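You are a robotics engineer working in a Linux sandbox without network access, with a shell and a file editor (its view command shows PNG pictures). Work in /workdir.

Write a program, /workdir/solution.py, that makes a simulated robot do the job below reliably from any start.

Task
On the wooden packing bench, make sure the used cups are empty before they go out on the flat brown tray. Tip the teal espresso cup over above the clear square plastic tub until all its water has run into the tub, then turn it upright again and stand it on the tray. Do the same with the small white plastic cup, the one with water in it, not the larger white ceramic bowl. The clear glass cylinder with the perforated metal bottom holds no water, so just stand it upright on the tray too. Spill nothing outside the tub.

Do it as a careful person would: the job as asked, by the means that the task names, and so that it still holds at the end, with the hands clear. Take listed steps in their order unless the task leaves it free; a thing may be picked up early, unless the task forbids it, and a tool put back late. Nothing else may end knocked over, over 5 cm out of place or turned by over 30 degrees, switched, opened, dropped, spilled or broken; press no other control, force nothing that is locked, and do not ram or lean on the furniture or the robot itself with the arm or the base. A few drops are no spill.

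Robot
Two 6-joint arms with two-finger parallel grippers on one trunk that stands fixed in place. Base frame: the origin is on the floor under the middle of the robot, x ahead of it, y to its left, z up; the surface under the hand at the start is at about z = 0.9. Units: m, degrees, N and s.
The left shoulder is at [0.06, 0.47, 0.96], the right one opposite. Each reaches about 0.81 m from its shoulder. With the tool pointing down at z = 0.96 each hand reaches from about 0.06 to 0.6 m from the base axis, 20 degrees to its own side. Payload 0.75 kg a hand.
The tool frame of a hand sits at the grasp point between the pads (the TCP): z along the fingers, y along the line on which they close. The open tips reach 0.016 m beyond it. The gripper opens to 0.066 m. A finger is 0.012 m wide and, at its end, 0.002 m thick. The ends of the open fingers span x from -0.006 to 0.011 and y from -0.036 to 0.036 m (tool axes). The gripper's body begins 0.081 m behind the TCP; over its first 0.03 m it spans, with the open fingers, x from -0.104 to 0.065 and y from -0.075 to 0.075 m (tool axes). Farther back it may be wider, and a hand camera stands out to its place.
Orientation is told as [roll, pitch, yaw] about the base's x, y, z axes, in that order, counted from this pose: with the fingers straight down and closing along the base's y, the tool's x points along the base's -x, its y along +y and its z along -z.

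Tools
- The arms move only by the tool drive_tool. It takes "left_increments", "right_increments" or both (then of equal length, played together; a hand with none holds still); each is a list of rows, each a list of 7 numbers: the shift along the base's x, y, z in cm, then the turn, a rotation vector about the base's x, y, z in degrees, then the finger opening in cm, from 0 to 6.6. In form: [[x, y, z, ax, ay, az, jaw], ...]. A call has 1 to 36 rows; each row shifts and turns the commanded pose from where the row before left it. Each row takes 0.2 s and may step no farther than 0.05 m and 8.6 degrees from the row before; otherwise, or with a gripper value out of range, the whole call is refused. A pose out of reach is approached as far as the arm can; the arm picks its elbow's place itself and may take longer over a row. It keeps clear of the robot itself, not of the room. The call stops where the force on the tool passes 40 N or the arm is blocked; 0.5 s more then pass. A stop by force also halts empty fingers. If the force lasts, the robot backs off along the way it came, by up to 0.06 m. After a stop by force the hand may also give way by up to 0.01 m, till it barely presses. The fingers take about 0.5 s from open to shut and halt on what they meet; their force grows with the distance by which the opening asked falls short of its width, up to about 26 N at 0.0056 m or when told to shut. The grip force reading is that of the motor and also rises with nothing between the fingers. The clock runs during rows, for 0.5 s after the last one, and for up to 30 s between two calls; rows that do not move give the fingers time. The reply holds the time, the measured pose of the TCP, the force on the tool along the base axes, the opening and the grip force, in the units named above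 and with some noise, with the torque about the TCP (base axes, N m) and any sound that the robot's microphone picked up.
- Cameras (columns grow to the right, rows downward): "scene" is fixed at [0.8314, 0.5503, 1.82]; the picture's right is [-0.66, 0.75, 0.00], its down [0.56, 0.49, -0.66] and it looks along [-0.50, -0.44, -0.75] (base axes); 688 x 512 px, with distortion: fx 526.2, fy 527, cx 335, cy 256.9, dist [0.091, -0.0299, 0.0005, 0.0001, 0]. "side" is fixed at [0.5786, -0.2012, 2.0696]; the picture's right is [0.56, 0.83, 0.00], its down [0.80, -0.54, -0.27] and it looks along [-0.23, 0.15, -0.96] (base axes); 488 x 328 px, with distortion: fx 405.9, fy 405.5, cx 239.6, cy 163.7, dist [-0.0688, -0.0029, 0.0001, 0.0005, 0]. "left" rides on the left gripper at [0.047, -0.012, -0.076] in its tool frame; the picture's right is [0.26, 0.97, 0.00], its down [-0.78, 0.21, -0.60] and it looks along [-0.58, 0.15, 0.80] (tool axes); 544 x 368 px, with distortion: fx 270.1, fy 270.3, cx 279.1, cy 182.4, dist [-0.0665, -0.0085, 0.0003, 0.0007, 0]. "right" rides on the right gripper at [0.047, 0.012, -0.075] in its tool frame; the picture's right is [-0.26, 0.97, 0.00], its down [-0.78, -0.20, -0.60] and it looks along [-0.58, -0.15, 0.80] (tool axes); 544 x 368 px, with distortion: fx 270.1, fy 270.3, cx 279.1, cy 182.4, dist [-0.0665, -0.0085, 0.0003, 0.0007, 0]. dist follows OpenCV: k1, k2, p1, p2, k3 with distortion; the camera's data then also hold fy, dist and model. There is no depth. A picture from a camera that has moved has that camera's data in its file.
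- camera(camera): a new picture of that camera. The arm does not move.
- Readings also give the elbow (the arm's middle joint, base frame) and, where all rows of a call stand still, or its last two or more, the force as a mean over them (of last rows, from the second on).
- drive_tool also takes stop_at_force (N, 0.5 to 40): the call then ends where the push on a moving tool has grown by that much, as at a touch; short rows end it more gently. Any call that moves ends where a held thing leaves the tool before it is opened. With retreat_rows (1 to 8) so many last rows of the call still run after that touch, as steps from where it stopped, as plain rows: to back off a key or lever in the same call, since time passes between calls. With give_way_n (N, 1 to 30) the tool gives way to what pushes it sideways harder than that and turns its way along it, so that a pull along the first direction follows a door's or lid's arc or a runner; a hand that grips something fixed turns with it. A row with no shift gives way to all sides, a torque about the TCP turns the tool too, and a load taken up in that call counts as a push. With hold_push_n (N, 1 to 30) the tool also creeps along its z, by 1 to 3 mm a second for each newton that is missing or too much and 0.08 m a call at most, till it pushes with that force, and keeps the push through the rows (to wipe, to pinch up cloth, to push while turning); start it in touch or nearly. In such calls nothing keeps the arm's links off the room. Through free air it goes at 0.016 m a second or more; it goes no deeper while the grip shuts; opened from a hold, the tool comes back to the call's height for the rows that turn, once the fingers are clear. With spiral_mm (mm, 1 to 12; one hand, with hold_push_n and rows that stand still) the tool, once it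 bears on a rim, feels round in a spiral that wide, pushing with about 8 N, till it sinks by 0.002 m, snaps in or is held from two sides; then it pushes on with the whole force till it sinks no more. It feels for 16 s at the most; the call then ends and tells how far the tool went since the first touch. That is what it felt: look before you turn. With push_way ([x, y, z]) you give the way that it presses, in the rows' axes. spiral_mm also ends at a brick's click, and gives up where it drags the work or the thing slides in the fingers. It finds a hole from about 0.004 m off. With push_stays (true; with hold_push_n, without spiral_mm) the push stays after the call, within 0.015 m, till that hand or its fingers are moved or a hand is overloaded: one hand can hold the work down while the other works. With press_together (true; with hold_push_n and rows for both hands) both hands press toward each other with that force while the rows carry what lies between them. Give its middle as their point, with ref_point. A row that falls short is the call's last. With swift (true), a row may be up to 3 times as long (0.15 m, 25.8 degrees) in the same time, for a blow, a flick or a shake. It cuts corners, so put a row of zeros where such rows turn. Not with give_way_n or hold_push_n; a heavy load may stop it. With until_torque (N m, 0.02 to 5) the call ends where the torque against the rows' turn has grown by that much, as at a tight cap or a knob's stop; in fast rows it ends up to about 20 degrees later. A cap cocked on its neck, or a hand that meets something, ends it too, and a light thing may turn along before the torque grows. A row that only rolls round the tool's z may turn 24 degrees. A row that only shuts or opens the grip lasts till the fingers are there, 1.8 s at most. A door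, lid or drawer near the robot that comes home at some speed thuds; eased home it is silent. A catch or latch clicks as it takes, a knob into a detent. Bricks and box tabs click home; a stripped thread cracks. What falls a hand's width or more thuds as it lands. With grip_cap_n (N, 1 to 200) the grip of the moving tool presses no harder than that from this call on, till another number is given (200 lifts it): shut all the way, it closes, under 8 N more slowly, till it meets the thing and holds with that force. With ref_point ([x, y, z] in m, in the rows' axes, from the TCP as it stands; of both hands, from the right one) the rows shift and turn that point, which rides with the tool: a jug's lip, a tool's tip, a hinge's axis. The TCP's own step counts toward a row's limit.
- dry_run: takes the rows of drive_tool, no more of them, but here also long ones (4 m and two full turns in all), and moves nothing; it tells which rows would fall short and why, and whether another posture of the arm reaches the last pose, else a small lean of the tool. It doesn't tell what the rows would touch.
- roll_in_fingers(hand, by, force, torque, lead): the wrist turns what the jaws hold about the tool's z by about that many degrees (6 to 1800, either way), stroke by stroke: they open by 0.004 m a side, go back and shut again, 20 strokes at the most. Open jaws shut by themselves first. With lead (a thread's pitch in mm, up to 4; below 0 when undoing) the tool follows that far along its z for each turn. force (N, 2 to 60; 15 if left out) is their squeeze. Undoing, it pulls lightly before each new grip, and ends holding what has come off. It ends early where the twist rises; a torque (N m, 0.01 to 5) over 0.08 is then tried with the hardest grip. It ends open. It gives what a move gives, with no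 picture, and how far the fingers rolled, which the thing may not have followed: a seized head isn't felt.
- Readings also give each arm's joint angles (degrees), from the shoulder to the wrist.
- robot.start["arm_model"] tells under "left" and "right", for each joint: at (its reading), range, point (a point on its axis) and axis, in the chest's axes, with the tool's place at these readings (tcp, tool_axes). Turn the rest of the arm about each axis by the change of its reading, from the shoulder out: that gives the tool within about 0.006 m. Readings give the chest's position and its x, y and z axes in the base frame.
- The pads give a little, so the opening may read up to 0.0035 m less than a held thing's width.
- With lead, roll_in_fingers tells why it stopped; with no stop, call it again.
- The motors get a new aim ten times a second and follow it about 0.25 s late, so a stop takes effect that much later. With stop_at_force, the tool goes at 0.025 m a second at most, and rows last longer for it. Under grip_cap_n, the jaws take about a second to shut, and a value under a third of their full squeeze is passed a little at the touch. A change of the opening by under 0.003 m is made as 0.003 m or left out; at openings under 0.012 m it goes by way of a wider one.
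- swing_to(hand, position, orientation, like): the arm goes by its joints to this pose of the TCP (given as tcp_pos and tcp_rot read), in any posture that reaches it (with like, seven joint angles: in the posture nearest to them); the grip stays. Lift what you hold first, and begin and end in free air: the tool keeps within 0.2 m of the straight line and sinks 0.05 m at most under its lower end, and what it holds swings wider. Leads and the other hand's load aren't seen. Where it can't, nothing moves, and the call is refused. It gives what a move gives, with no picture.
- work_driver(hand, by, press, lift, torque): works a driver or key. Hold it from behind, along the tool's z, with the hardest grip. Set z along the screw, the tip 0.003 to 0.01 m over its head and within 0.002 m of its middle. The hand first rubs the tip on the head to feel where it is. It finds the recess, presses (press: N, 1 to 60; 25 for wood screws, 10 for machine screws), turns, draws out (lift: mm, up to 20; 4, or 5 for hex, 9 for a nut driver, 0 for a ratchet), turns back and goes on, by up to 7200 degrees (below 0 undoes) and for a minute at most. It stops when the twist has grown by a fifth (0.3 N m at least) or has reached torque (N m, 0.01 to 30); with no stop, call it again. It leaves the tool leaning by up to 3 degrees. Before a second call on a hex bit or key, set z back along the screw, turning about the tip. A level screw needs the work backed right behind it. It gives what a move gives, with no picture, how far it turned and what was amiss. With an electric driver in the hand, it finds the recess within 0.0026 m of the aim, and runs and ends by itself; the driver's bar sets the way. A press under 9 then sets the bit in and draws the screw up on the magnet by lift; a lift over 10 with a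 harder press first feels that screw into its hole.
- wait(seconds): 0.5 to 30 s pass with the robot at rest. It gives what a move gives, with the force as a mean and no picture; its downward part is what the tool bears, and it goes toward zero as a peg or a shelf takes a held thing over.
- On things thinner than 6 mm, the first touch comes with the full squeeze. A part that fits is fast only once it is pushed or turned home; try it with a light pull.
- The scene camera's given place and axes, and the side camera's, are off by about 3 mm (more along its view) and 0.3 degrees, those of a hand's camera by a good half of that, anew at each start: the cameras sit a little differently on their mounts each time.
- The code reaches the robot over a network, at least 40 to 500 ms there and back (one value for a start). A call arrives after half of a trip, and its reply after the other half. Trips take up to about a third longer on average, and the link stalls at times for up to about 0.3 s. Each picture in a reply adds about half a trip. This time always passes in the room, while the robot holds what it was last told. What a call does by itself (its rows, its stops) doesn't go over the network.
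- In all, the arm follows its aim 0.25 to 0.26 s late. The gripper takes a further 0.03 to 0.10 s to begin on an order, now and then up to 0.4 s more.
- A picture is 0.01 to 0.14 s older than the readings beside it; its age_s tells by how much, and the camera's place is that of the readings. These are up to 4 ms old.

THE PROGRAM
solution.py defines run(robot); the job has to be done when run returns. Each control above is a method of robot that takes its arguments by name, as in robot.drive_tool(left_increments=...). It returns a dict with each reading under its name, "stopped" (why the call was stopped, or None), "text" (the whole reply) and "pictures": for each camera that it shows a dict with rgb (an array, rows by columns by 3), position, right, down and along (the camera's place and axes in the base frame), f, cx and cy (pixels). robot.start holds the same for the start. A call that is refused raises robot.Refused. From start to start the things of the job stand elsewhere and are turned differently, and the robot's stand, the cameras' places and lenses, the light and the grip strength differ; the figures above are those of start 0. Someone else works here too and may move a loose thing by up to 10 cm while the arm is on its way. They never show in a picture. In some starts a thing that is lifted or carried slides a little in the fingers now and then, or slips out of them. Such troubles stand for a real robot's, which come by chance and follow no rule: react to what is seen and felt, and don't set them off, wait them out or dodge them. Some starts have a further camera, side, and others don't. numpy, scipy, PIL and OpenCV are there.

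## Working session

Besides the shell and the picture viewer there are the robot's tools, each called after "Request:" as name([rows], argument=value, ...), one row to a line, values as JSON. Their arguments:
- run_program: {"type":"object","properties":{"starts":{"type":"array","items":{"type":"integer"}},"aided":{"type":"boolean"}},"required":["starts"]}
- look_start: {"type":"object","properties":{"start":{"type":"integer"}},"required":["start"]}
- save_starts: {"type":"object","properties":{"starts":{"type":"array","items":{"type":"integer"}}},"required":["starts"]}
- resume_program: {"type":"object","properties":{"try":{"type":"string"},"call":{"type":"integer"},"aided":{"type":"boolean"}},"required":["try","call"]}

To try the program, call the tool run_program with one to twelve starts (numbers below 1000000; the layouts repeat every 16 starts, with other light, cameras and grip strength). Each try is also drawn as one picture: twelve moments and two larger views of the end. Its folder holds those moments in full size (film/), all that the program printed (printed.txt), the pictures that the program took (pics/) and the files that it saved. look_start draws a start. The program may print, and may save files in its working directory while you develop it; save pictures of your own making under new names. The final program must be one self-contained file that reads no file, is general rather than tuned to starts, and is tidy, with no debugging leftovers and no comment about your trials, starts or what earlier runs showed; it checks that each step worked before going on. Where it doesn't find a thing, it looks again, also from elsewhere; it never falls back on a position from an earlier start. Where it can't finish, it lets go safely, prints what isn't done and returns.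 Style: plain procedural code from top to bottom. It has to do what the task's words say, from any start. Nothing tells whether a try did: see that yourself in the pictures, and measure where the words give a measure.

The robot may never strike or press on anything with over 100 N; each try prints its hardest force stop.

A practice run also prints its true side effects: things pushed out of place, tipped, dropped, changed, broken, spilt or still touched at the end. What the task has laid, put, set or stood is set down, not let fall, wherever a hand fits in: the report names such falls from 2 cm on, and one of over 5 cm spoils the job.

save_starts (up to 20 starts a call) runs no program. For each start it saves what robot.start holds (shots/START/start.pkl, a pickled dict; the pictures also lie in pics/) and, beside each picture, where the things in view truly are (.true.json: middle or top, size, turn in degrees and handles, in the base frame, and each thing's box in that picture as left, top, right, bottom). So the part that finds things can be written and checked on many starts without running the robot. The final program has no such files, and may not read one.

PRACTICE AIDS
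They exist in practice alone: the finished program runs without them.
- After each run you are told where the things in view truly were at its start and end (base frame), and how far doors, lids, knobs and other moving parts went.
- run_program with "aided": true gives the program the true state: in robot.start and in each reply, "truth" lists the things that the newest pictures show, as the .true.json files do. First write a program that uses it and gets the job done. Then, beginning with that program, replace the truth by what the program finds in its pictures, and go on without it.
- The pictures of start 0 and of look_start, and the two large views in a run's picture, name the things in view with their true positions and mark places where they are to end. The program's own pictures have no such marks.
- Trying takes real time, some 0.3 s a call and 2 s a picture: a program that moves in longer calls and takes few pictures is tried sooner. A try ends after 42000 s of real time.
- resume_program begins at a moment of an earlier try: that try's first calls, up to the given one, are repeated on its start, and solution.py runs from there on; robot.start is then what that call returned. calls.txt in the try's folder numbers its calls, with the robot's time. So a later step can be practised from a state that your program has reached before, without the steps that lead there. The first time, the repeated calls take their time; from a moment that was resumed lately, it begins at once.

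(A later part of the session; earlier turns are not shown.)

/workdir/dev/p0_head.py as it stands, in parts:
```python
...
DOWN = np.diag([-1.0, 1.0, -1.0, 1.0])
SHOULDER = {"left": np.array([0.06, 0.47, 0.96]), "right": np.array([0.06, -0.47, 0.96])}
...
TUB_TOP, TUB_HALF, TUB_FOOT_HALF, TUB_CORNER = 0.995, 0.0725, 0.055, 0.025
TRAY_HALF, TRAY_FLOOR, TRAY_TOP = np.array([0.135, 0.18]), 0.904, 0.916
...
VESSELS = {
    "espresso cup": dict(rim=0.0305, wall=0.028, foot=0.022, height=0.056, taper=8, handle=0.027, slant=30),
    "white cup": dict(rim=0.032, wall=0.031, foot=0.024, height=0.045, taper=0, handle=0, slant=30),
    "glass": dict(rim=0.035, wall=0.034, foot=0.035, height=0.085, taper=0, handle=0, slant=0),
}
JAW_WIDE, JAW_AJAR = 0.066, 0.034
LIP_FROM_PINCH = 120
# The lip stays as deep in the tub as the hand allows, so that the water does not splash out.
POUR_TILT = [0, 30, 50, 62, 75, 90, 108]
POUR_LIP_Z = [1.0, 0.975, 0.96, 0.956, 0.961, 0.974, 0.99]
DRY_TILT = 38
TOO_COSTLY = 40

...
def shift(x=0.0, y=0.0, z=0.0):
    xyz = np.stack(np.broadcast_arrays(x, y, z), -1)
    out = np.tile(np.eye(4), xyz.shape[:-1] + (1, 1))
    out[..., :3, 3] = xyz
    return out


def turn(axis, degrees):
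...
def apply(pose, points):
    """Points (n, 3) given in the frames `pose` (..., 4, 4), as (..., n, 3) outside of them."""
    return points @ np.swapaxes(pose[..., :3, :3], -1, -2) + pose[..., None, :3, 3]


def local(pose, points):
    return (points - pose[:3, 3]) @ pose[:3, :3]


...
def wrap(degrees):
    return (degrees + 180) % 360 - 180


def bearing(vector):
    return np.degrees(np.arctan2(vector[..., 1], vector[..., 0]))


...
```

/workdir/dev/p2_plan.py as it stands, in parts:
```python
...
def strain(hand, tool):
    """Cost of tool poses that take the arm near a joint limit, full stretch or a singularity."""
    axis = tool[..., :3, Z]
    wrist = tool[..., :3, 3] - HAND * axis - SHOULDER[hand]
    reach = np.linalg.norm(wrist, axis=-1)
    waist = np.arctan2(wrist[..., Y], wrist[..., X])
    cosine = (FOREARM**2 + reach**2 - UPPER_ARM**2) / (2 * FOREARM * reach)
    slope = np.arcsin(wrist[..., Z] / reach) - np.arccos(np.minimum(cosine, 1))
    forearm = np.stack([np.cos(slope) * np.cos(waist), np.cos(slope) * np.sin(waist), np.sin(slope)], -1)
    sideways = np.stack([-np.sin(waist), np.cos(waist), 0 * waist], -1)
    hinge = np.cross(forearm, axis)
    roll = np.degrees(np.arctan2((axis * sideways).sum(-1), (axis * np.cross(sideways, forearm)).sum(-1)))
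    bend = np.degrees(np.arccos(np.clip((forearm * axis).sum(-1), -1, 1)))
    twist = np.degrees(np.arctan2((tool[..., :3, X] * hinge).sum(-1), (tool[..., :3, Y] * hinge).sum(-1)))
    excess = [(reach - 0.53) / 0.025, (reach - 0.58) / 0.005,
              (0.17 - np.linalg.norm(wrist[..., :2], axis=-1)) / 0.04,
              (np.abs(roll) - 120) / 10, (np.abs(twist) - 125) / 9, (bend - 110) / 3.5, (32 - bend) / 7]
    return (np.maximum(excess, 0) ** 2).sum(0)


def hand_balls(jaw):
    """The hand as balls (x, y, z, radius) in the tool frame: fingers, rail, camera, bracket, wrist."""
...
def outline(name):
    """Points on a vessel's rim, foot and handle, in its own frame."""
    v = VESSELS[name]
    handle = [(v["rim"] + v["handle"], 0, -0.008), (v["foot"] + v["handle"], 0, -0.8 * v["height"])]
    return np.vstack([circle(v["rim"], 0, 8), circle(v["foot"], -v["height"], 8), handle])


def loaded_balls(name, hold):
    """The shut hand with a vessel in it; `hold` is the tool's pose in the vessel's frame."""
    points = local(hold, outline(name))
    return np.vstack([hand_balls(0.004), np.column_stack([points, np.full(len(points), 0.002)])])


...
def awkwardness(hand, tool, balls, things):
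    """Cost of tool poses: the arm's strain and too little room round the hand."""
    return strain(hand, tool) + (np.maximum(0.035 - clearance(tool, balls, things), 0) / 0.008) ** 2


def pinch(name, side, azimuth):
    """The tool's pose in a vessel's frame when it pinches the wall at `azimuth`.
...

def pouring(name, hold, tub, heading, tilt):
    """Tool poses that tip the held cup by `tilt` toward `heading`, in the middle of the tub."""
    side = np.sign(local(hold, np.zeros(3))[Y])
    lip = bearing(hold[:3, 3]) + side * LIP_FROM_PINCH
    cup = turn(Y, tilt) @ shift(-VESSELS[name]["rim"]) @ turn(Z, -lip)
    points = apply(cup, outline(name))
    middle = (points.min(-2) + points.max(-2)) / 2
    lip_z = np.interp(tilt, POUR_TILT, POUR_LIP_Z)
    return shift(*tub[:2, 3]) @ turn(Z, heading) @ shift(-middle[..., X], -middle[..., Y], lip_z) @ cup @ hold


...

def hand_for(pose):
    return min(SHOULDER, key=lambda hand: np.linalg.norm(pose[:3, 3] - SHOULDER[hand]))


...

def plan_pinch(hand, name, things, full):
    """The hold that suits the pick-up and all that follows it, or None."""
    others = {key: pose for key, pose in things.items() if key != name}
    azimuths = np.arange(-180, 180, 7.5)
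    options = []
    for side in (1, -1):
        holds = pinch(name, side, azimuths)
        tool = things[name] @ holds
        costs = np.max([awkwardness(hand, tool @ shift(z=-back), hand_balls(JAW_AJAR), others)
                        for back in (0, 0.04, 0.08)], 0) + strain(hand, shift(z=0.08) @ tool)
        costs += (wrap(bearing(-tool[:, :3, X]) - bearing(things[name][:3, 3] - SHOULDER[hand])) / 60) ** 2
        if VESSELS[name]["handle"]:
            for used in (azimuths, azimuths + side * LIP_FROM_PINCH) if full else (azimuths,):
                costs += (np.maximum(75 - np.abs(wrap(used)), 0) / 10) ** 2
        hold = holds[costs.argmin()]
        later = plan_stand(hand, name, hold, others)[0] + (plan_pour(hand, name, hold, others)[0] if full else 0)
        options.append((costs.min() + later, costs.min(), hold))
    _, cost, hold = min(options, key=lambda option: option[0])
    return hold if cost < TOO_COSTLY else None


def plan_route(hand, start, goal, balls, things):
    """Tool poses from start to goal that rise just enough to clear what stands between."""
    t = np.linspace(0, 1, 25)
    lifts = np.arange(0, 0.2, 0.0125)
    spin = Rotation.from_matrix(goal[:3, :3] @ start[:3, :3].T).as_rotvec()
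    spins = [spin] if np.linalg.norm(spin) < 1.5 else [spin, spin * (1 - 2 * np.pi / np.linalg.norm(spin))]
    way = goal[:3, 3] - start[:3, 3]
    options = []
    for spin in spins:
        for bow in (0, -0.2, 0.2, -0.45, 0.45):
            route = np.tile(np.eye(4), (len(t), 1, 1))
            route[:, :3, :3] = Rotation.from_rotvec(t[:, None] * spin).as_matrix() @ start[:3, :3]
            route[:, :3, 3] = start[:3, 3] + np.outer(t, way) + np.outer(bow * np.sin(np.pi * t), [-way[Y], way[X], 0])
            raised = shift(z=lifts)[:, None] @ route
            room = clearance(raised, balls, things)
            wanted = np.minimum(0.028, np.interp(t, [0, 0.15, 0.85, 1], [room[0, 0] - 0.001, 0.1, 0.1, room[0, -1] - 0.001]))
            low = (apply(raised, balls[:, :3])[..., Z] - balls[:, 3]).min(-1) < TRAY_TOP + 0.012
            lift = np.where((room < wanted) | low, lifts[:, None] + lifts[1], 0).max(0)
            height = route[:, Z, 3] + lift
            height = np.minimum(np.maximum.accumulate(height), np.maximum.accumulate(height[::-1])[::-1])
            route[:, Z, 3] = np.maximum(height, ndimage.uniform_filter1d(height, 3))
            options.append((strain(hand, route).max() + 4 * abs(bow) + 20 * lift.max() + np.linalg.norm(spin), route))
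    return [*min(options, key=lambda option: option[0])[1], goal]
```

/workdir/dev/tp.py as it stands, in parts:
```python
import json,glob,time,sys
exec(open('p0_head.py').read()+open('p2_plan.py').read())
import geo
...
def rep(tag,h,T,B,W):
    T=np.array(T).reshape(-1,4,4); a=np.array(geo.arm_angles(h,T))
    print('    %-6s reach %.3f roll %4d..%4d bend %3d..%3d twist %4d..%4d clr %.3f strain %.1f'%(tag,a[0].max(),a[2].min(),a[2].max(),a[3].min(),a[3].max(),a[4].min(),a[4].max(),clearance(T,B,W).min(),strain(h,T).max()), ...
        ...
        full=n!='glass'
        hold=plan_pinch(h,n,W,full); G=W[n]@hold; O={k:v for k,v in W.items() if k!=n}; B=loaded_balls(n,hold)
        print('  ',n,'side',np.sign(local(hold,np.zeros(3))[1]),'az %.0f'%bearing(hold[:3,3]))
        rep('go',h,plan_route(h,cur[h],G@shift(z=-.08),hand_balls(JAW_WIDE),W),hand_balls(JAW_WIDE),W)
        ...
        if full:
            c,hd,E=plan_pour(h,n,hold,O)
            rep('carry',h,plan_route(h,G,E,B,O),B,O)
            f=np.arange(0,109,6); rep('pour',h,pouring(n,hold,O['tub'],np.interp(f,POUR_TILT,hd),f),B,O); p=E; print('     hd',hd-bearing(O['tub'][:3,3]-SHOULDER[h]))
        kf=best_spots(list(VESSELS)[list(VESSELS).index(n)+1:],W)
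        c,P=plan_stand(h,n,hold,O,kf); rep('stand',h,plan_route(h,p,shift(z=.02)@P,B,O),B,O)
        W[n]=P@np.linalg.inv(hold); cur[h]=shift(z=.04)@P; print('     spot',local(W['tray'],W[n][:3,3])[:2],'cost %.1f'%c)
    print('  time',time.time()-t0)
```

View /workdir/dev/m1.png

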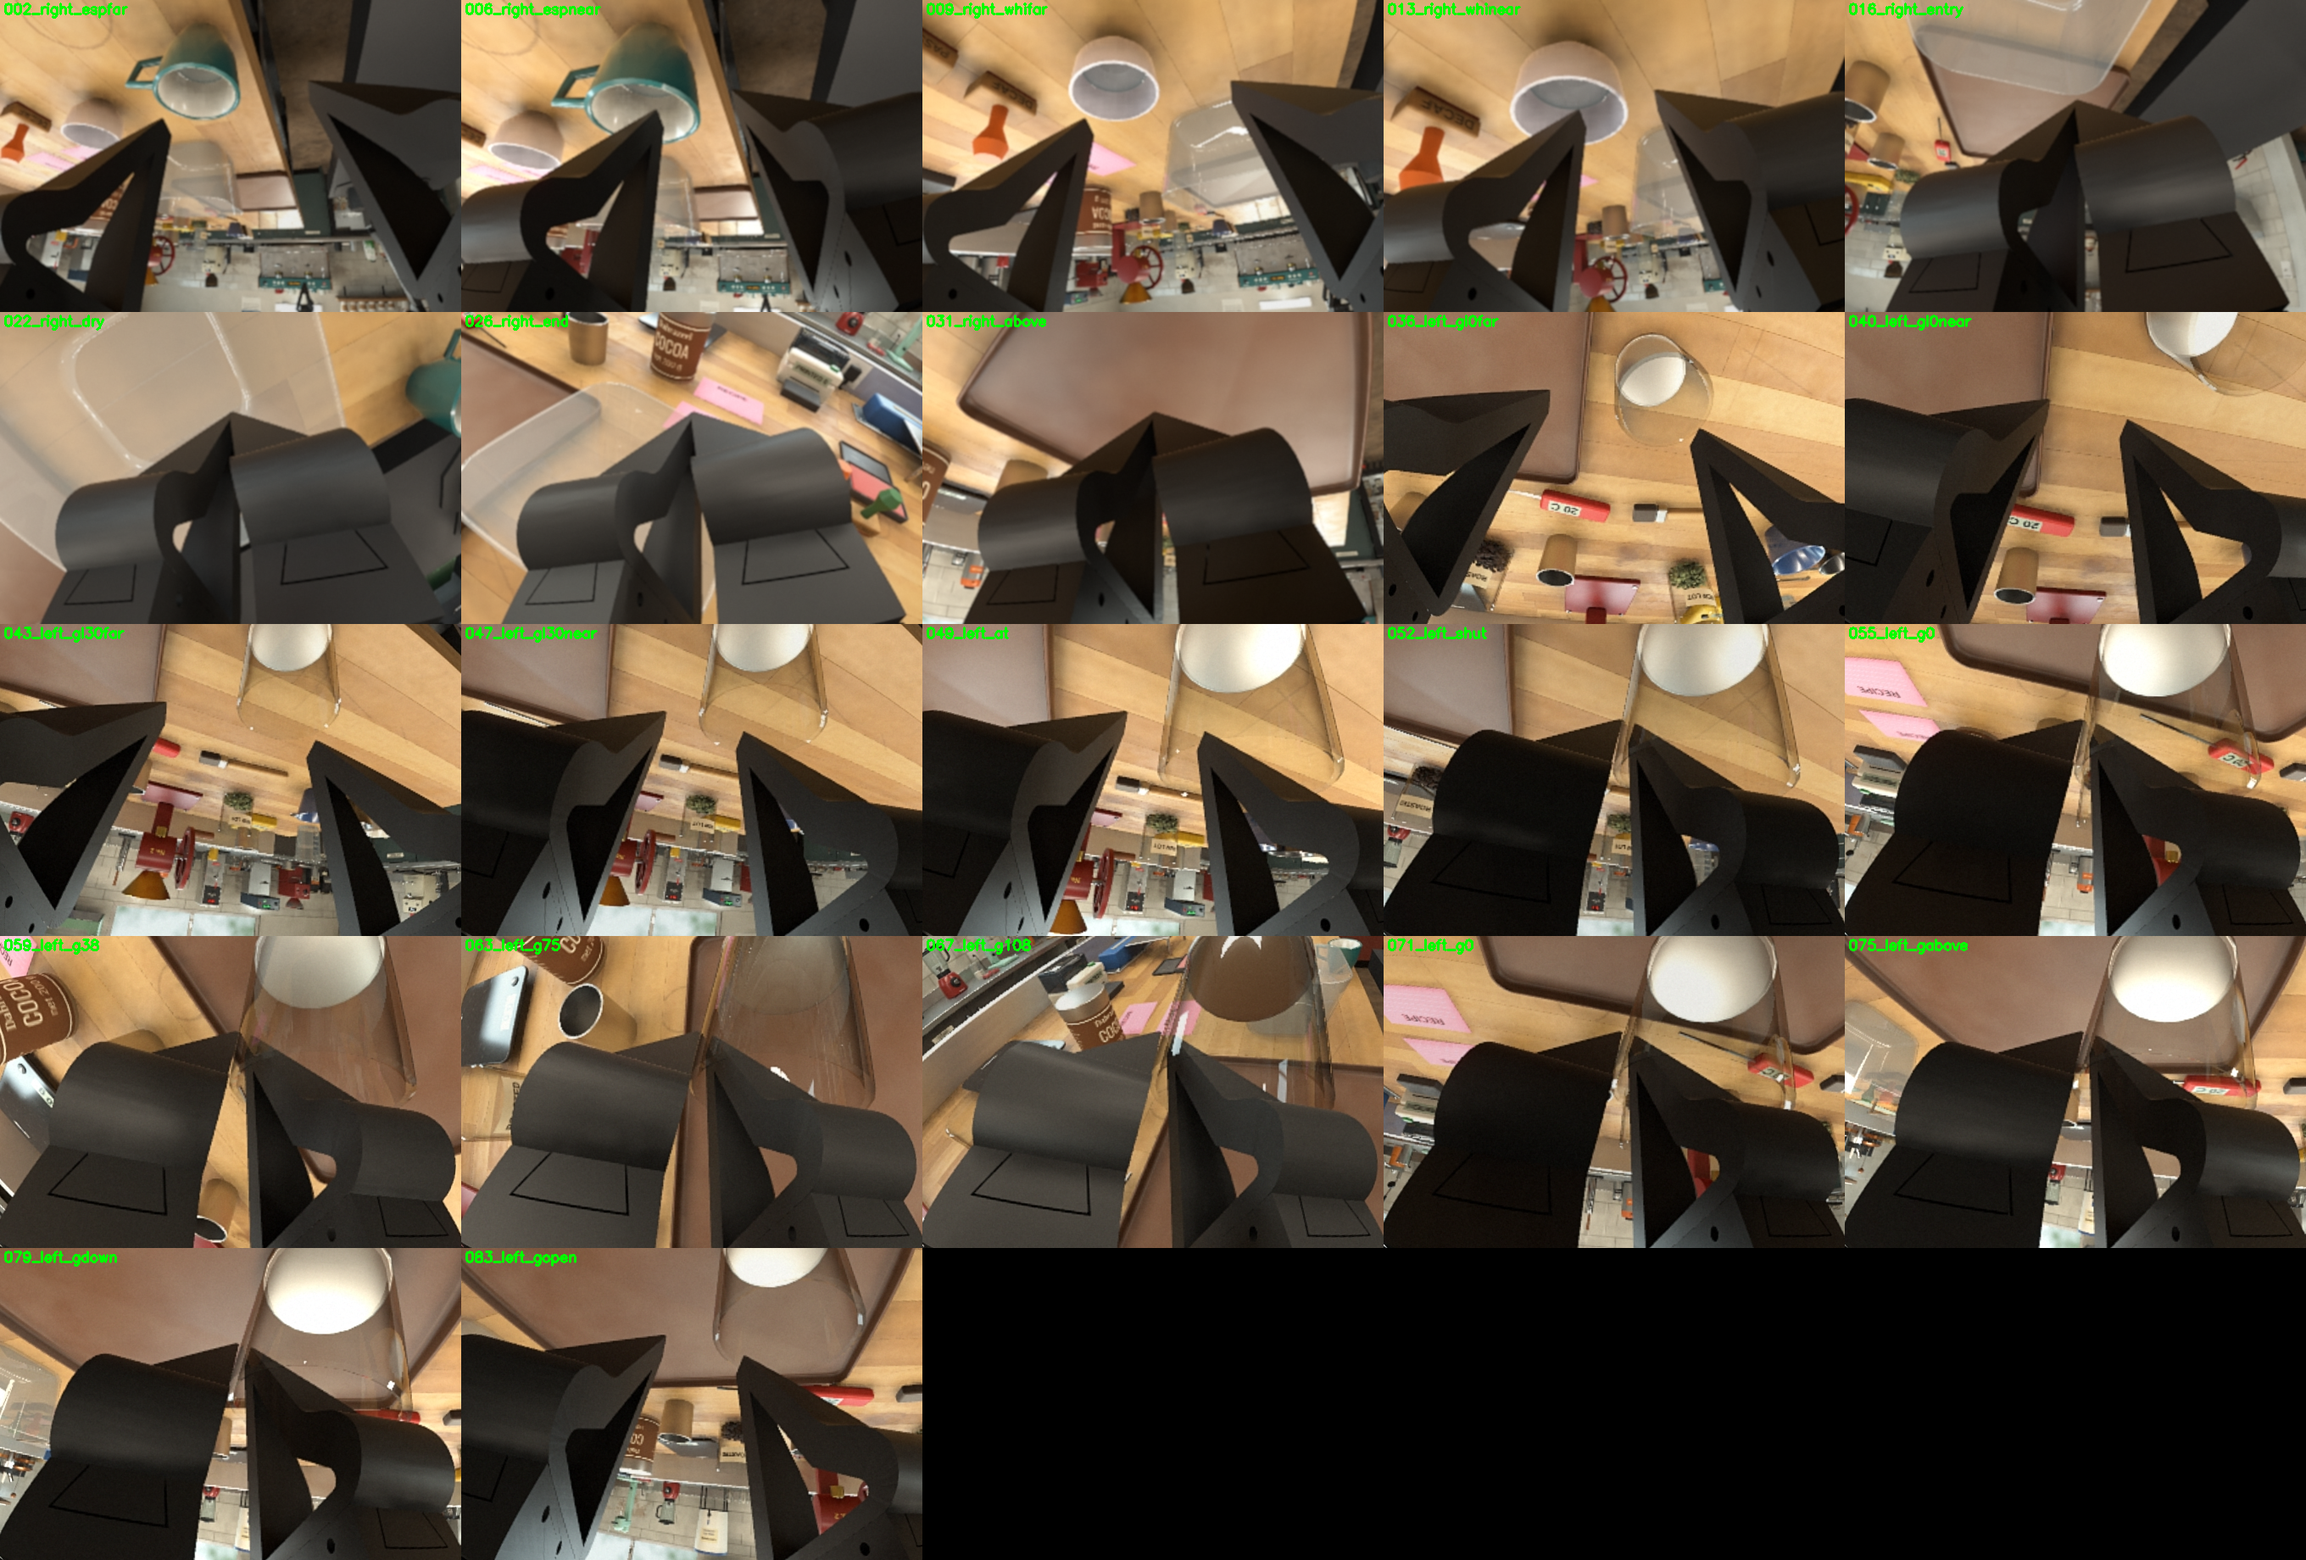

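```bash
cd /workdir/dev; cat > mv.py <<'E'
import pickle,sys
from tp import *
recs=pickle.load(open(sys.argv[1]+'/moves.pkl','rb'))
cmd={h:shift(.3,SHOULDER[h][1],1.16)@DOWN for h in SHOULDER}
def tp(r,h):
    p=shift(*r[h+'_tcp_pos']); p[:3,:3]=Rotation.from_euler('xyz',r[h+'_tcp_rot'],degrees=True).as_matrix(); return p@DOWN
last={h:cmd[h].copy() for h in cmd}
for i,m in enumerate(recs):
    h='left' if 'left_increments' in m['k'] else 'right'; rows=np.array(m['k'][h+'_increments']); want=last[h].copy()
    for r in rows:
        for T in(cmd[h],want):
            T[:3,3]+=r[:3]/100; T[:3,:3]=Rotation.from_rotvec(r[3:6],degrees=True).as_matrix()@T[:3,:3]
    T=tp(m['r'],h); last[h]=T
    print(i,m['tag'].ljust(8),h[0],len(rows),'step',np.round(rows[:,:3].sum(0)*10),'meas-cmd',np.round((T-cmd[h])[:3,3]*1000),np.round(Rotation.from_matrix(T[:3,:3]@cmd[h][:3,:3].T).as_rotvec(degrees=True),1),'meas-want',np.round((T-want)[:3,3]*1000),m['r'][h+'_joint angles'][3],m['r']['stopped'])
    if len(sys.argv)>2 and str(i) in sys.argv[2:]: print(m['r']['text'][:1500]); print(m['r'].keys())
E
python3 mv.py ../runs/007_start7 11 12 13
```

```text
0 espgo    r 14 step [ -11.  157. -139.] meas-cmd [-1. -1.  3.] [ 0.1 -0.  -0.2] meas-want [-1. -1.  3.] 129.7 None
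1 espfar   r 6 step [  8.  25. -36.] meas-cmd [-1. -1.  2.] [ 0.3 -0.   0. ] meas-want [ 0. -0. -1.] 132.8 None
2 espnear  r 5 step [ 0.  0. 40.] meas-cmd [ -2.  -1. -11.] [-0.5  1.9  0.2] meas-want [ -2.   0. -13.] 127.5 None
3 whigo    r 6 step [151.  24.  -5.] meas-cmd [-5.  1. -5.] [0.  0.6 0.6] meas-want [-3.  1.  6.] 99.3 None
4 whifar   r 6 step [  9.  22. -39.] meas-cmd [-2. -1. -2.] [0.  0.2 0.4] meas-want [ 3. -2.  3.] 99.2 None
5 whinear  r 5 step [ 0.  0. 40.] meas-cmd [ -1.  -1. -19.] [-0.5  2.1  0.2] meas-want [  1.   1. -17.] 94.3 None
6 carry    r 10 step [-54. 161.  75.] meas-cmd [ 1. -2. -6.] [-0.5  0.8 -0.5] meas-want [ 2. -1. 12.] 58.4 None
7 entry    r 20 step [ 11. -13. -96.] meas-cmd [ -0.  -0. -10.] [-0.9  1.5 -0.6] meas-want [-1.  1. -4.] 34.2 None
8 entry    r 1 step [ 1. -1.  4.] meas-cmd [  0.   0. -25.] [-2.5  2.6 -0. ] meas-want [  0.   1. -15.] 36.3 None
9 entry    r 2 step [-0. -1. 15.] meas-cmd [  0.   2. -26.] [-2.5  2.7  0.2] meas-want [-0.  1. -1.] 36.5 None
10 dry      r 27 step [ 15. -18.  40.] meas-cmd [  1.   4. -18.] [-2.   1.8 -0.2] meas-want [1. 2. 8.] 114.2 None
11 end      r 27 step [-27.  29.  37.] meas-cmd [  9. -16. -51.] [-36.5 -16.8  49.5] meas-want [  9. -20. -32.] 15.1 None
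time_s: 35.9
left_tcp_pos: [0.3003, 0.4695, 1.1581]
left_tcp_rot: [0.0, 0.5, 0.1]
left_contact_force: [0.3, -0.1, 0.2]
left_ft_torque: [0.01, 0.0, -0.04]
left_finger_gap: 0.066
left_gripper_force: 0.1
left_joint angles: [0.1, -19.2, 0.0, 90.8, 0.0, 109.0, 0.2]
left_elbow: [0.0169, 0.4701, 1.2632]
right_tcp_pos: [0.4105, -0.1007, 1.0457]
right_tcp_rot: [13.0, 5.8, 170.3]
right_contact_force: [-7.8, -9.9, -2.3]
right_ft_torque: [0.23, -0.32, 0.08]
right_finger_gap: 0.0
right_gripper_force: 22.4
right_joint angles: [50.9, 49.4, 0.0, 15.1, -13.6, 123.4, -125.6]
right_elbow: [0.2279, -0.2631, 1.1099]
right hand out of reach, approached as far as the arm can: row 16 (row 16: joint 5 at its end (1 is at the shoulder); short by 0.003 m and 3.0 degrees)
right joints allow a turn about the tool's z of: [300.0, -50.0]
chest position: [-0.0001, 0.0001, 0.96]
chest axes: [[1.0, 0.0, 0.0], [0.0, 1.0, 0.0], [0.0, 0.0, 1.0]]
dict_keys(['stopped', 'text', 'time_s', 'left_tcp_pos', 'left_tcp_rot', 'left_contact_force', 'left_ft_torque', 'left_finger_gap', 'left_gripper_force', 'left_joint angles', 'left_elbow', 'right_tcp_pos', 'right_tcp_rot', 'right_contact_force', 'right_ft_torque', 'right_finger_gap', 'right_gripper_force', 'right_joint angles', 'right_elbow', 'right hand out of reach, approached as far as the arm can', "right joints allow a turn about the tool's z of", 'chest position', 'chest axes', 'truth'])
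12 tray     r 18 step [-21. 197. -69.] meas-cmd [ 10. -11. -45.] [-40.   19.9  48.4] meas-want [0. 4. 6.] 1.0 None
time_s: 40.2
left_tcp_pos: [0.3002, 0.4695, 1.1581]
left_tcp_rot: [0.0, 0.5, 0.1]
left_contact_force: [-0.5, -0.3, -1.0]
left_ft_torque: [0.01, -0.01, 0.01]
left_finger_gap: 0.066
left_gripper_force: 0.0
left_joint angles: [0.1, -19.2, 0.0, 90.8, 0.0, 109.0, 0.2]
left_elbow: [0.0169, 0.4701, 1.2632]
right_tcp_pos: [0.3896, 0.1009, 0.9827]
right_tcp_rot: [-8.5, -25.9, 71.5]
right_contact_force: [-2.9, -6.8, 2.9]
right_ft_torque: [-0.3, 0.25, 0.03]
right_finger_gap: 0.0
right_gripper_force: 21.3
right_joint angles: [61.2, 64.4, 0.0, 1.0, -3.9, 87.7, -9.2]
right_elbow: [0.203, -0.2098, 1.036]
right joints allow a turn about the tool's z of: [180.0, -160.0]
chest position: [-0.0001, 0.0001, 0.96]
chest axes: [[1.0, 0.0, 0.0], [0.0, 1.0, 0.0], [0.0, 0.0, 1.0]]
dict_keys(['stopped', 'text', 'time_s', 'left_tcp_pos', 'left_tcp_rot', 'left_contact_force', 'left_ft_torque', 'left_finger_gap', 'left_gripper_force', 'left_joint angles', 'left_elbow', 'right_tcp_pos', 'right_tcp_rot', 'right_contact_force', 'right_ft_torque', 'right_finger_gap', 'right_gripper_force', 'right_joint angles', 'right_elbow', "right joints allow a turn about the tool's z of", 'chest position', 'chest axes', 'truth'])
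13 above    r 18 step [ -90. -571.  176.] meas-cmd [214. 130.  -0.] [19.1 25.7 57.5] meas-want [204. 142.  44.] 2.3 stopped in row 18 (right hand): the arm was blocked; the commanded pose is now the measured one
time_s: 45.7
left_tcp_pos: [0.3003, 0.4695, 1.1581]
left_tcp_rot: [0.0, 0.5, 0.1]
left_contact_force: [-1.4, 0.7, -0.7]
left_ft_torque: [-0.01, 0.01, 0.02]
left_finger_gap: 0.066
left_gripper_force: 0.1
left_joint angles: [0.1, -19.2, 0.0, 90.8, 0.0, 109.0, 0.2]
left_elbow: [0.0169, 0.4701, 1.2632]
right_tcp_pos: [0.5045, -0.328, 1.203]
right_tcp_rot: [0.3, -14.4, 8.2]
right_contact_force: [-8.7, -2.5, -13.1]
right_ft_torque: [-0.17, 0.32, -0.01]
right_finger_gap: 0.0658
right_gripper_force: 0.1
right_joint angles: [18.7, 36.9, 0.0, 2.3, -2.9, 126.6, 8.4]
right_elbow: [0.2759, -0.3971, 1.164]
right joints allow a turn about the tool's z of: [0.0, 0.0]
chest position: [-0.0001, 0.0001, 0.96]
chest axes: [[1.0, 0.0, 0.0], [0.0, 1.0, 0.0], [0.0, 0.0, 1.0]]
stops so far: 1
stopped in row 18 (right hand): the arm was blocked; the commanded pose is now the measured one
dict_keys(['stopped', 'text', 'time_s', 'left_tcp_pos', 'left_tcp_rot', 'left_contact_force', 'left_ft_torque', 'left_finger_gap', 'left_gripper_force', 'left_joint angles', 'left_elbow', 'right_tcp_pos', 'right_tcp_rot', 'right_contact_force', 'right_ft_torque', 'right_finger_gap', 'right_gripper_force', 'right_joint angles', 'right_elbow', "right joints allow a turn about the tool's z of", 'chest position', 'chest axes', 'stops so far', 'stopped in row 18 (right hand)', 'truth'])
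14 gl0go    l 6 step [101. -43. -96.] meas-cmd [-3.  0. -1.] [0.2 0.8 0.1] meas-want [-3.  0. -1.] 93.5 None
15 gl0far   l 6 step [  9.  -1. -41.] meas-cmd [-1. -1.  2.] [ 0.1  0.1 -0. ] meas-want [ 2. -1.  3.] 98.7 None
16 gl0near  l 5 step [ 0.  0. 40.] meas-cmd [-2. -0. -6.] [ 0.3  0.9 -0. ] meas-want [-1.  0. -8.] 92.5 None
17 gl30go   l 7 step [-90.  32.  -9.] meas-cmd [-0. -1. -5.] [-0.2  1.4  0. ] meas-want [ 2. -0.  1.] 129.3 None
18 gl30far  l 6 step [ 22.   5. -33.] meas-cmd [-3. -1.  1.] [-0.1  0.2  0.1] meas-want [-3. -0.  6.] 133.0 None
19 gl30near l 8 step [ 22.   4. -41.] meas-cmd [-3. -0.  1.] [0.  0.  0.1] meas-want [ 0.  1. -1.] 135.8 None
20 at       l 1 step [0. 0. 0.] meas-cmd [-2. -0.  0.] [-0.1 -0.   0.1] meas-want [ 1. -0. -1.] 135.8 None
21 gcarry   l 14 step [ 108. -301.   61.] meas-cmd [-3.  2. -8.] [0.3 0.5 0.3] meas-want [-1.  2. -8.] 79.9 None
22 g0       l 12 step [32. 29.  9.] meas-cmd [ -1.  -1. -14.] [ 1.2  1.3 -0.4] meas-want [ 2. -3. -6.] 63.3 None
23 g38      l 11 step [-4. 40. 18.] meas-cmd [  2.  -1. -23.] [ 1.6  2.8 -0.5] meas-want [ 2. -0. -9.] 92.4 None
24 g75      l 9 step [-8. 13. 39.] meas-cmd [  4.  -2. -20.] [ 1.2  2.3 -0.2] meas-want [ 2. -1.  3.] 110.9 None
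25 g108     l 25 step [-25. -79. -46.] meas-cmd [  1.  -3. -24.] [1.8 2.3 0.6] meas-want [-2. -1. -4.] 75.7 None
26 gtray    l 8 step [-103.  115.  -32.] meas-cmd [ -1.  -2. -10.] [1.2 1.7 0.4] meas-want [-2.  1. 14.] 121.7 None
27 gabove   l 8 step [  2.  -1. -34.] meas-cmd [-3.  1. -0.] [0.2 0.5 0.3] meas-want [-2.  2. 10.] 126.1 None
28 gabove   l 2 step [  2.  -2. -10.] meas-cmd [-3.  1. -2.] [0.3 0.5 0.2] meas-want [-0.  1. -2.] 126.3 None
29 gdown    l 1 step [0. 0. 0.] meas-cmd [-3.  1. -2.] [0.3 0.4 0.1] meas-want [ 0.  0. -0.] 126.3 None
30 gdown    l 6 step [ 0.  0. 50.] meas-cmd [ -2.   1. -14.] [1.  1.8 0.3] meas-want [  1.  -1. -12.] 119.4 None
31 gopen    l 9 step [-64. 189. 136.] meas-cmd [-2. -2. -2.] [-0.3 -0.   0.1] meas-want [-0. -3. 12.] 89.0 None
```

```bash
cd /workdir/dev; for L in 90 105 120; do sed -i "s/^LIP_FROM_PINCH = .*/LIP_FROM_PINCH = $L/" p0_head.py; python3 tp.py $(seq 0 15) > /tmp/tp$L.txt; echo L=$L; awk '/start/{s=$2} /side/{n=$1;sd=$(NF-2)} /pour/{printf "%s%s(%s) %s/%s  ", s,substr(n,1,1),sd,$3,$(NF-8)=="clr"?$(NF-7):""; for(i=1;i<=NF;i++) if($i=="clr") printf "%s | ",$(i+1)} END{print ""}' /tmp/tp$L.txt; done; grep -A16 'start 7' /tmp/tp90.txt
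```

```text
L=90
0e(-1.0) 0.540/  0.006 | 0w(1.0) 0.559/  0.011 | 1e(1.0) 0.526/  0.008 | 1w(1.0) 0.547/  0.011 | 2e(-1.0) 0.465/  0.005 | 2w(1.0) 0.499/  0.011 | 3e(-1.0) 0.564/  0.008 | 3w(1.0) 0.528/  0.011 | 4e(1.0) 0.528/  0.008 | 4w(1.0) 0.548/  0.012 | 5e(1.0) 0.464/  0.005 | 5w(1.0) 0.494/  0.012 | 6e(1.0) 0.443/  0.008 | 6w(1.0) 0.446/  0.012 | 7e(-1.0) 0.540/  0.005 | 7w(-1.0) 0.570/  0.011 | 8e(1.0) 0.533/  0.008 | 8w(-1.0) 0.462/  0.011 | 9e(1.0) 0.474/  0.008 | 9w(1.0) 0.478/  0.011 | 10e(1.0) 0.422/  0.008 | 10w(-1.0) 0.425/  0.011 | 11e(1.0) 0.520/  0.003 | 11w(1.0) 0.551/  0.011 | 12e(-1.0) 0.434/  0.004 | 12w(-1.0) 0.462/  0.011 | 13e(-1.0) 0.500/  0.008 | 13w(-1.0) 0.525/  0.011 | 14e(1.0) 0.436/  0.008 | 14w(1.0) 0.447/  0.011 | 15e(1.0) 0.505/  0.006 | 15w(1.0) 0.529/  0.011 | 
L=105
0e(1.0) 0.553/  0.014 | 0w(1.0) 0.584/  0.018 | 1e(1.0) 0.555/  0.015 | 1w(1.0) 0.572/  0.018 | 2e(-1.0) 0.488/  0.014 | 2w(1.0) 0.499/  0.017 | 3e(1.0) 0.525/  0.014 | 3w(-1.0) 0.561/  0.017 | 4e(1.0) 0.554/  0.015 | 4w(1.0) 0.572/  0.018 | 5e(1.0) 0.489/  0.013 | 5w(-1.0) 0.528/  0.018 | 6e(1.0) 0.503/  0.016 | 6w(-1.0) 0.502/  0.018 | 7e(-1.0) 0.565/  0.013 | 7w(-1.0) 0.598/  0.018 | 8e(1.0) 0.507/  0.015 | 8w(-1.0) 0.506/  0.018 | 9e(1.0) 0.527/  0.015 | 9w(1.0) 0.505/  0.017 | 10e(1.0) 0.491/  0.015 | 10w(-1.0) 0.503/  0.017 | 11e(1.0) 0.547/  0.013 | 11w(1.0) 0.577/  0.017 | 12e(-1.0) 0.453/  0.014 | 12w(-1.0) 0.506/  0.018 | 13e(1.0) 0.490/  0.014 | 13w(-1.0) 0.528/  0.018 | 14e(-1.0) 0.499/  0.013 | 14w(-1.0) 0.500/  0.017 | 15e(-1.0) 0.580/  0.015 | 15w(1.0) 0.555/  0.018 | 
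L=120
0e(-1.0) 0.584/  0.020 | 0w(-1.0) 0.566/  0.021 | 1e(1.0) 0.574/  0.020 | 1w(1.0) 0.556/  0.022 | 2e(-1.0) 0.496/  0.019 | 2w(1.0) 0.515/  0.022 | 3e(-1.0) 0.557/  0.019 | 3w(-1.0) 0.539/  0.021 | 4e(1.0) 0.574/  0.017 | 4w(1.0) 0.555/  0.023 | 5e(1.0) 0.545/  0.019 | 5w(-1.0) 0.527/  0.023 | 6e(-1.0) 0.508/  0.019 | 6w(-1.0) 0.502/  0.023 | 7e(-1.0) 0.592/  0.017 | 7w(-1.0) 0.578/  0.022 | 8e(1.0) 0.489/  0.020 | 8w(-1.0) 0.468/  0.022 | 9e(1.0) 0.502/  0.020 | 9w(1.0) 0.484/  0.022 | 10e(1.0) 0.459/  0.020 | 10w(-1.0) 0.503/  0.022 | 11e(-1.0) 0.578/  0.019 | 11w(1.0) 0.560/  0.022 | 12e(-1.0) 0.499/  0.019 | 12w(-1.0) 0.468/  0.022 | 13e(1.0) 0.543/  0.019 | 13w(-1.0) 0.529/  0.021 | 14e(-1.0) 0.506/  0.019 | 14w(-1.0) 0.469/  0.022 | 15e(-1.0) 0.556/  0.020 | 15w(1.0) 0.537/  0.022 | 
start 7
   espresso cup side -1.0 az 165
    go     reach 0.465 roll    0..   1 bend  49..108 twist  -16..   0 clr 0.056 strain 0.0 [ 0.277 -0.283  1.022] zmax 1.158
    grasp  reach 0.278 roll    0..   0 bend  31.. 31 twist  -16.. -16 clr 0.128 strain 0.0 [ 0.307 -0.255  0.953] zmax 0.953
    carry  reach 0.541 roll    0..  26 bend  39.. 79 twist  -77.. -16 clr 0.031 strain 0.2 [ 0.401 -0.083  1.078] zmax 1.089
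    pour   reach 0.540 roll -108..  29 bend  37.. 81 twist -113.. -53 clr 0.005 strain 0.2 [ 0.422 -0.111  1.02 ] zmax 1.020
     hd [ 65.742 103.242 118.242 125.742 133.242 140.742 140.742]
    stand  reach 0.589 roll   -3..  26 bend  62.. 79 twist  -77..  -8 clr 0.020 strain 8.7 [0.389 0.097 0.977] zmax 1.090
     spot [-0.015 -0.134] cost 39.0
   white cup side -1.0 az 60
    go     reach 0.593 roll   -3..   4 bend  45.. 68 twist   -9..  -3 clr 0.030 strain 12.6 [ 0.436 -0.229  1.011] zmax 1.052
    grasp  reach 0.417 roll    5..   5 bend  35.. 35 twist   -9..  -9 clr 0.035 strain 0.0 [ 0.468 -0.205  0.942] zmax 0.942
    carry  reach 0.547 roll    4..  25 bend  41.. 79 twist  -59..  -8 clr 0.029 strain 0.4 [ 0.408 -0.071  1.067] zmax 1.077
    pour   reach 0.570 roll -108..  27 bend  37.. 93 twist -121.. -51 clr 0.011 strain 2.5 [ 0.43  -0.101  1.021] zmax 1.021
     hd [ 50.742  95.742 125.742 140.742 148.242 148.242 148.242]
    stand  reach 0.560 roll    8..  25 bend  54.. 79 twist  -59.. -16 clr 0.014 strain 1.5 [0.313 0.094 0.966] zmax 1.079
     spot [-0.087 -0.132] cost 17.0
```

```bash
cd /workdir/dev; python3 - <<'E'
s=open('p0_head.py').read()
s=s.replace("LIP_FROM_PINCH = 120\n","")
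s=s.replace("DRY_TILT = 38\n","")
s=s.replace('''POUR_LIP_Z = [1.0, 0.975, 0.96, 0.956, 0.961, 0.974, 0.99]''','''POUR_LIP_Z = [1.0, 0.975, 0.96, 0.956, 0.961, 0.974, 0.99]
# Angles round the rim from the fingers to the lip, and how much higher each must be poured.
LIPS = {120: 0.0, 90: 0.011}''')
open('p0_head.py','w').write(s)
s=open('p2_plan.py').read()
a=s.index('def pouring'); b=s.index('def hand_for')
s=s[:a]+'''def pouring(name, hold, lip, tub, heading, tilt):
    """Tool poses that tip the held cup by `tilt` toward `heading`, in the middle of the tub."""
    side = np.sign(local(hold, np.zeros(3))[Y])
    cup = turn(Y, tilt) @ shift(-VESSELS[name]["rim"]) @ turn(Z, -bearing(hold[:3, 3]) - side * lip)
    points = apply(cup, outline(name))
    middle = (points.min(-2) + points.max(-2)) / 2
    lip_z = np.interp(tilt, POUR_TILT, POUR_LIP_Z) + LIPS[lip]
    return shift(*tub[:2, 3]) @ turn(Z, heading) @ shift(-middle[..., X], -middle[..., Y], lip_z) @ cup @ hold


def plan_pour(hand, name, hold, lip, things):
    """Cost of the easiest pour, its tool pose at every degree of tilt, and the pose above the tub."""
    headings = np.arange(-180, 180, 7.5)
    tool = pouring(name, hold, lip, things["tub"], headings, np.array(POUR_TILT)[:, None])
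    entries = shift(z=TUB_TOP + VESSELS[name]["height"] + 0.03 - POUR_LIP_Z[0] - LIPS[lip]) @ tool[0]
    costs = awkwardness(hand, tool, loaded_balls(name, hold), things)
    swing = wrap(headings[:, None] - headings)
    total, sources = costs[0] + 2 * strain(hand, entries), []
    for cost, step in zip(costs[1:], np.diff(POUR_TILT)):
        through = total + 0.5 * (swing / step) ** 2
        sources.append(through.argmin(1))
        total = through.min(1) + cost
    chosen = [total.argmin()]
    for source in sources[::-1]:
        chosen.insert(0, source[chosen[0]])
    tilts = np.arange(POUR_TILT[-1] + 1)
    heading = np.interp(tilts, POUR_TILT, np.unwrap(headings[chosen], period=360))
    return total.min() / 3, pouring(name, hold, lip, things["tub"], heading, tilts), entries[chosen[0]]


def plan_stand(hand, name, hold, things, keep_free=()):
    """Cost and tool pose of the best way to stand the held vessel on the tray.

    For a far spot the vessel may come down leaning a little; it rights itself as the jaws open.
    """
    v = VESSELS[name]
    room = TRAY_HALF - v["foot"] - 0.024
    grid = np.meshgrid(np.linspace(-room[X], room[X], 13), np.linspace(-room[Y], room[Y], 17))
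    xy = np.stack(grid, -1).reshape(-1, 2)
    spots = apply(things["tray"], np.column_stack([xy, 0 * xy[:, 0]]))[:, :2]
    costs = (np.maximum(0.03 - (room - np.abs(xy)), 0) / 0.025) ** 2 @ np.ones(2)
    costs += 8 * np.linalg.norm(spots - SHOULDER[hand][:2], axis=-1)
    for spot in [*keep_free, *(things[key][:2, 3] for key in VESSELS if key in things)]:
        costs += (np.maximum(0.115 - np.linalg.norm(spots - spot, axis=-1), 0) / 0.012) ** 2
    few = costs.argsort()[:90]
    spots, costs = spots[few, None, None], costs[few, None, None]
    swings, leans = np.arange(-45, 46, 15)[:, None], np.array([0, 10])
    tool = (shift(spots[..., X], spots[..., Y], TRAY_FLOOR + v["foot"] * np.sin(np.radians(leans)))
            @ turn(Z, bearing(spots - SHOULDER[hand][:2]) + swings) @ turn(Y, -leans)
            @ turn(Z, -bearing(-hold[:3, X])) @ shift(z=v["height"]) @ hold)
    costs = costs + (swings / 60) ** 2 + 0.4 * leans + strain(hand, shift(z=0.025) @ tool)
    costs += awkwardness(hand, tool, loaded_balls(name, hold), things)
    best = np.unravel_index(costs.argmin(), costs.shape)
    return costs[best], tool[best]


'''+s[b:]
a=s.index('def plan_pinch'); b=s.index('def plan_route')
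s=s[:a]+'''def plan_pinch(hand, name, things, full):
    """The hold and lip that suit the pick-up and all that follows it; None if it cannot be picked up."""
    others = {key: pose for key, pose in things.items() if key != name}
    azimuths = np.arange(-180, 180, 7.5)
    on_handle = lambda azimuth: (np.maximum(75 - np.abs(wrap(azimuth)), 0) / 10) ** 2 * bool(VESSELS[name]["handle"])
    options = []
    for side in (1, -1):
        holds = pinch(name, side, azimuths)
        tool = things[name] @ holds
        costs = np.max([awkwardness(hand, tool @ shift(z=-back), hand_balls(JAW_AJAR), others)
                        for back in (0, 0.04, 0.08)], 0) + strain(hand, shift(z=0.08) @ tool) + on_handle(azimuths)
        costs += (wrap(bearing(-tool[:, :3, X]) - bearing(things[name][:3, 3] - SHOULDER[hand])) / 60) ** 2
        standing = plan_stand(hand, name, holds[costs.argmin()], others)[0]
        for lip in LIPS if full else (None,):
            picking = costs + (on_handle(azimuths + side * lip) if full else 0)
            hold = holds[picking.argmin()]
            later = standing + (plan_pour(hand, name, hold, lip, others)[0] + 200 * LIPS[lip] if full else 0)
            if picking.min() < TOO_COSTLY:
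                options.append((picking.min() + later, hold, lip))
    return min(options, key=lambda option: option[0])[1:] if options else None


'''+s[b:]
s=s.replace("(reach - 0.53) / 0.025, (reach - 0.58) / 0.005","(reach - 0.52) / 0.03, (reach - 0.567) / 0.005")
open('p2_plan.py','w').write(s)
s=open('tp.py').read()
s=s.replace("hold=plan_pinch(h,n,W,full)","hold,lip=plan_pinch(h,n,W,full)").replace("'az %.0f'%bearing(hold[:3,3]))","'az %.0f'%bearing(hold[:3,3]),lip)")
s=s.replace("c,hd,E=plan_pour(h,n,hold,O)","c,path,E=plan_pour(h,n,hold,lip,O)")
a=s.index("            f=np.arange(0,109,6)"); b=s.index("        kf=")
s=s[:a]+"            rep('pour',h,path,B,O); p=E\n"+s[b:]
s=s.replace("'cost %.1f'%c)","'cost %.1f'%c,'lean %.0f'%np.degrees(np.arccos(min(1,W[n][2,2])))); W[n]=shift(*(W[n]@shift(z=-VESSELS[n]['height']))[:2,3],TRAY_FLOOR+VESSELS[n]['height'])@turn(Z,bearing(W[n][:3,0]))")
open('tp.py','w').write(s)
E
cat > bad.sh <<'E'
python3 tp.py $(seq 0 15) > /tmp/tp.txt;  awk '/start/{s=$2} /side/{n=$1" "$(NF-3)" "$NF} /reach/{for(i=1;i<=NF;i++){if($i=="clr")c=$(i+1); if($i=="strain")t=$(i+1)}; if(c<0.017||t>3)print s,n,$0} /lean 10/{print s,n,$0}' /tmp/tp.txt
E
sh bad.sh;  grep -A17 'start 7' /tmp/tp.txt; grep side /tmp/tp.txt | awk '{print $1,$NF}' | sort | uniq -c; grep time /tmp/tp.txt | head -3
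```

```text
0 espresso 1.0 90     pour   reach 0.534 roll  -30.. 105 bend  39.. 82 twist   55.. 111 clr 0.014 strain 0.2 [ 0.419 -0.127  1.031] zmax 1.031
1 espresso 1.0 120     pour   reach 0.574 roll  -89..  17 bend  52.. 87 twist  -88.. -19 clr 0.020 strain 5.2 [ 0.535 -0.231  1.033] zmax 1.033
3 espresso -1.0 120     stand  reach 0.574 roll  -17.. -13 bend  60.. 74 twist   11..  19 clr 0.030 strain 5.0 [ 0.507 -0.025  0.977] zmax 1.090
3 white -1.0 120     go     reach 0.577 roll  -13..  -1 bend  46.. 65 twist    2..  13 clr 0.026 strain 7.3 [ 0.535 -0.425  1.011] zmax 1.052
4 espresso 1.0 120     pour   reach 0.574 roll  -27..  86 bend  60..103 twist   78.. 132 clr 0.017 strain 5.5 [ 0.51  -0.287  1.033] zmax 1.033
7 espresso -1.0 90     pour   reach 0.545 roll -107..  28 bend  37.. 83 twist -113.. -55 clr 0.014 strain 0.7 [ 0.422 -0.111  1.031] zmax 1.031
7 espresso -1.0 90     stand  reach 0.583 roll   23..  26 bend  57.. 79 twist  -77.. -52 clr 0.006 strain 14.3 [0.433 0.075 0.98 ] zmax 1.092
7 espresso -1.0 90      spot [ 0.031 -0.144] cost 46.1 lean 10
7 white -1.0 120     go     reach 0.585 roll    1..  25 bend  41.. 62 twist  -52..  -5 clr 0.025 strain 17.4 [ 0.436 -0.229  1.011] zmax 1.042
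7 white -1.0 120     pour   reach 0.578 roll   -9..  84 bend  52.. 81 twist   18..  79 clr 0.022 strain 8.8 [ 0.473 -0.073  1.036] zmax 1.036
11 espresso 1.0 120     pour   reach 0.575 roll  -29.. 107 bend  47..103 twist   83.. 131 clr 0.018 strain 5.8 [ 0.403 -0.115  1.033] zmax 1.033
11 white 1.0 120     go     reach 0.574 roll  -15..  11 bend  43.. 70 twist  -22..  47 clr 0.020 strain 5.3 [ 0.391 -0.301  1.011] zmax 1.052
15 espresso -1.0 120      spot [-0.041  0.143] cost 11.6 lean 10
start 7
   espresso cup side -1.0 az 165 90
    go     reach 0.465 roll    0..   1 bend  49..108 twist  -16..   0 clr 0.056 strain 0.0 [ 0.277 -0.283  1.022] zmax 1.158
    grasp  reach 0.278 roll    0..   0 bend  31.. 31 twist  -16.. -16 clr 0.128 strain 0.0 [ 0.307 -0.255  0.953] zmax 0.953
    carry  reach 0.541 roll    0..  26 bend  39.. 79 twist  -77.. -16 clr 0.031 strain 0.5 [ 0.401 -0.083  1.078] zmax 1.089
    pour   reach 0.545 roll -107..  28 bend  37.. 83 twist -113.. -55 clr 0.014 strain 0.7 [ 0.422 -0.111  1.031] zmax 1.031
    stand  reach 0.583 roll   23..  26 bend  57.. 79 twist  -77.. -52 clr 0.006 strain 14.3 [0.433 0.075 0.98 ] zmax 1.092
     spot [ 0.031 -0.144] cost 46.1 lean 10
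   white cup side -1.0 az 60 120
    go     reach 0.585 roll    1..  25 bend  41.. 62 twist  -52..  -5 clr 0.025 strain 17.4 [ 0.436 -0.229  1.011] zmax 1.042
    grasp  reach 0.417 roll    5..   5 bend  35.. 35 twist   -9..  -9 clr 0.035 strain 0.0 [ 0.468 -0.205  0.942] zmax 0.942
    carry  reach 0.540 roll   -8..   4 bend  41.. 65 twist   -8..  16 clr 0.028 strain 0.5 [ 0.42  -0.042  1.067] zmax 1.077
    pour   reach 0.578 roll   -9..  84 bend  52.. 81 twist   18..  79 clr 0.022 strain 8.8 [ 0.473 -0.073  1.036] zmax 1.036
    stand  reach 0.561 roll   -8..  -1 bend  55.. 67 twist    3..  16 clr 0.029 strain 1.9 [0.315 0.102 0.966] zmax 1.079
     spot [-0.087 -0.132] cost 11.0 lean 0
   glass side 1.0 az 60 None
    go     reach 0.465 roll    0..   0 bend  89..108 twist   -3..   0 clr 0.061 strain 0.0 [0.407 0.426 1.062] zmax 1.158
    grasp  reach 0.414 roll    0..   0 bend  74.. 74 twist   -3..  -3 clr 0.245 strain 0.0 [0.407 0.426 0.982] zmax 0.982
     14 espresso 120
      2 espresso 90
     16 glass None
     16 white 120
  time 0.38855910301208496
  time 0.3819396495819092
  time 0.4460105895996094
```

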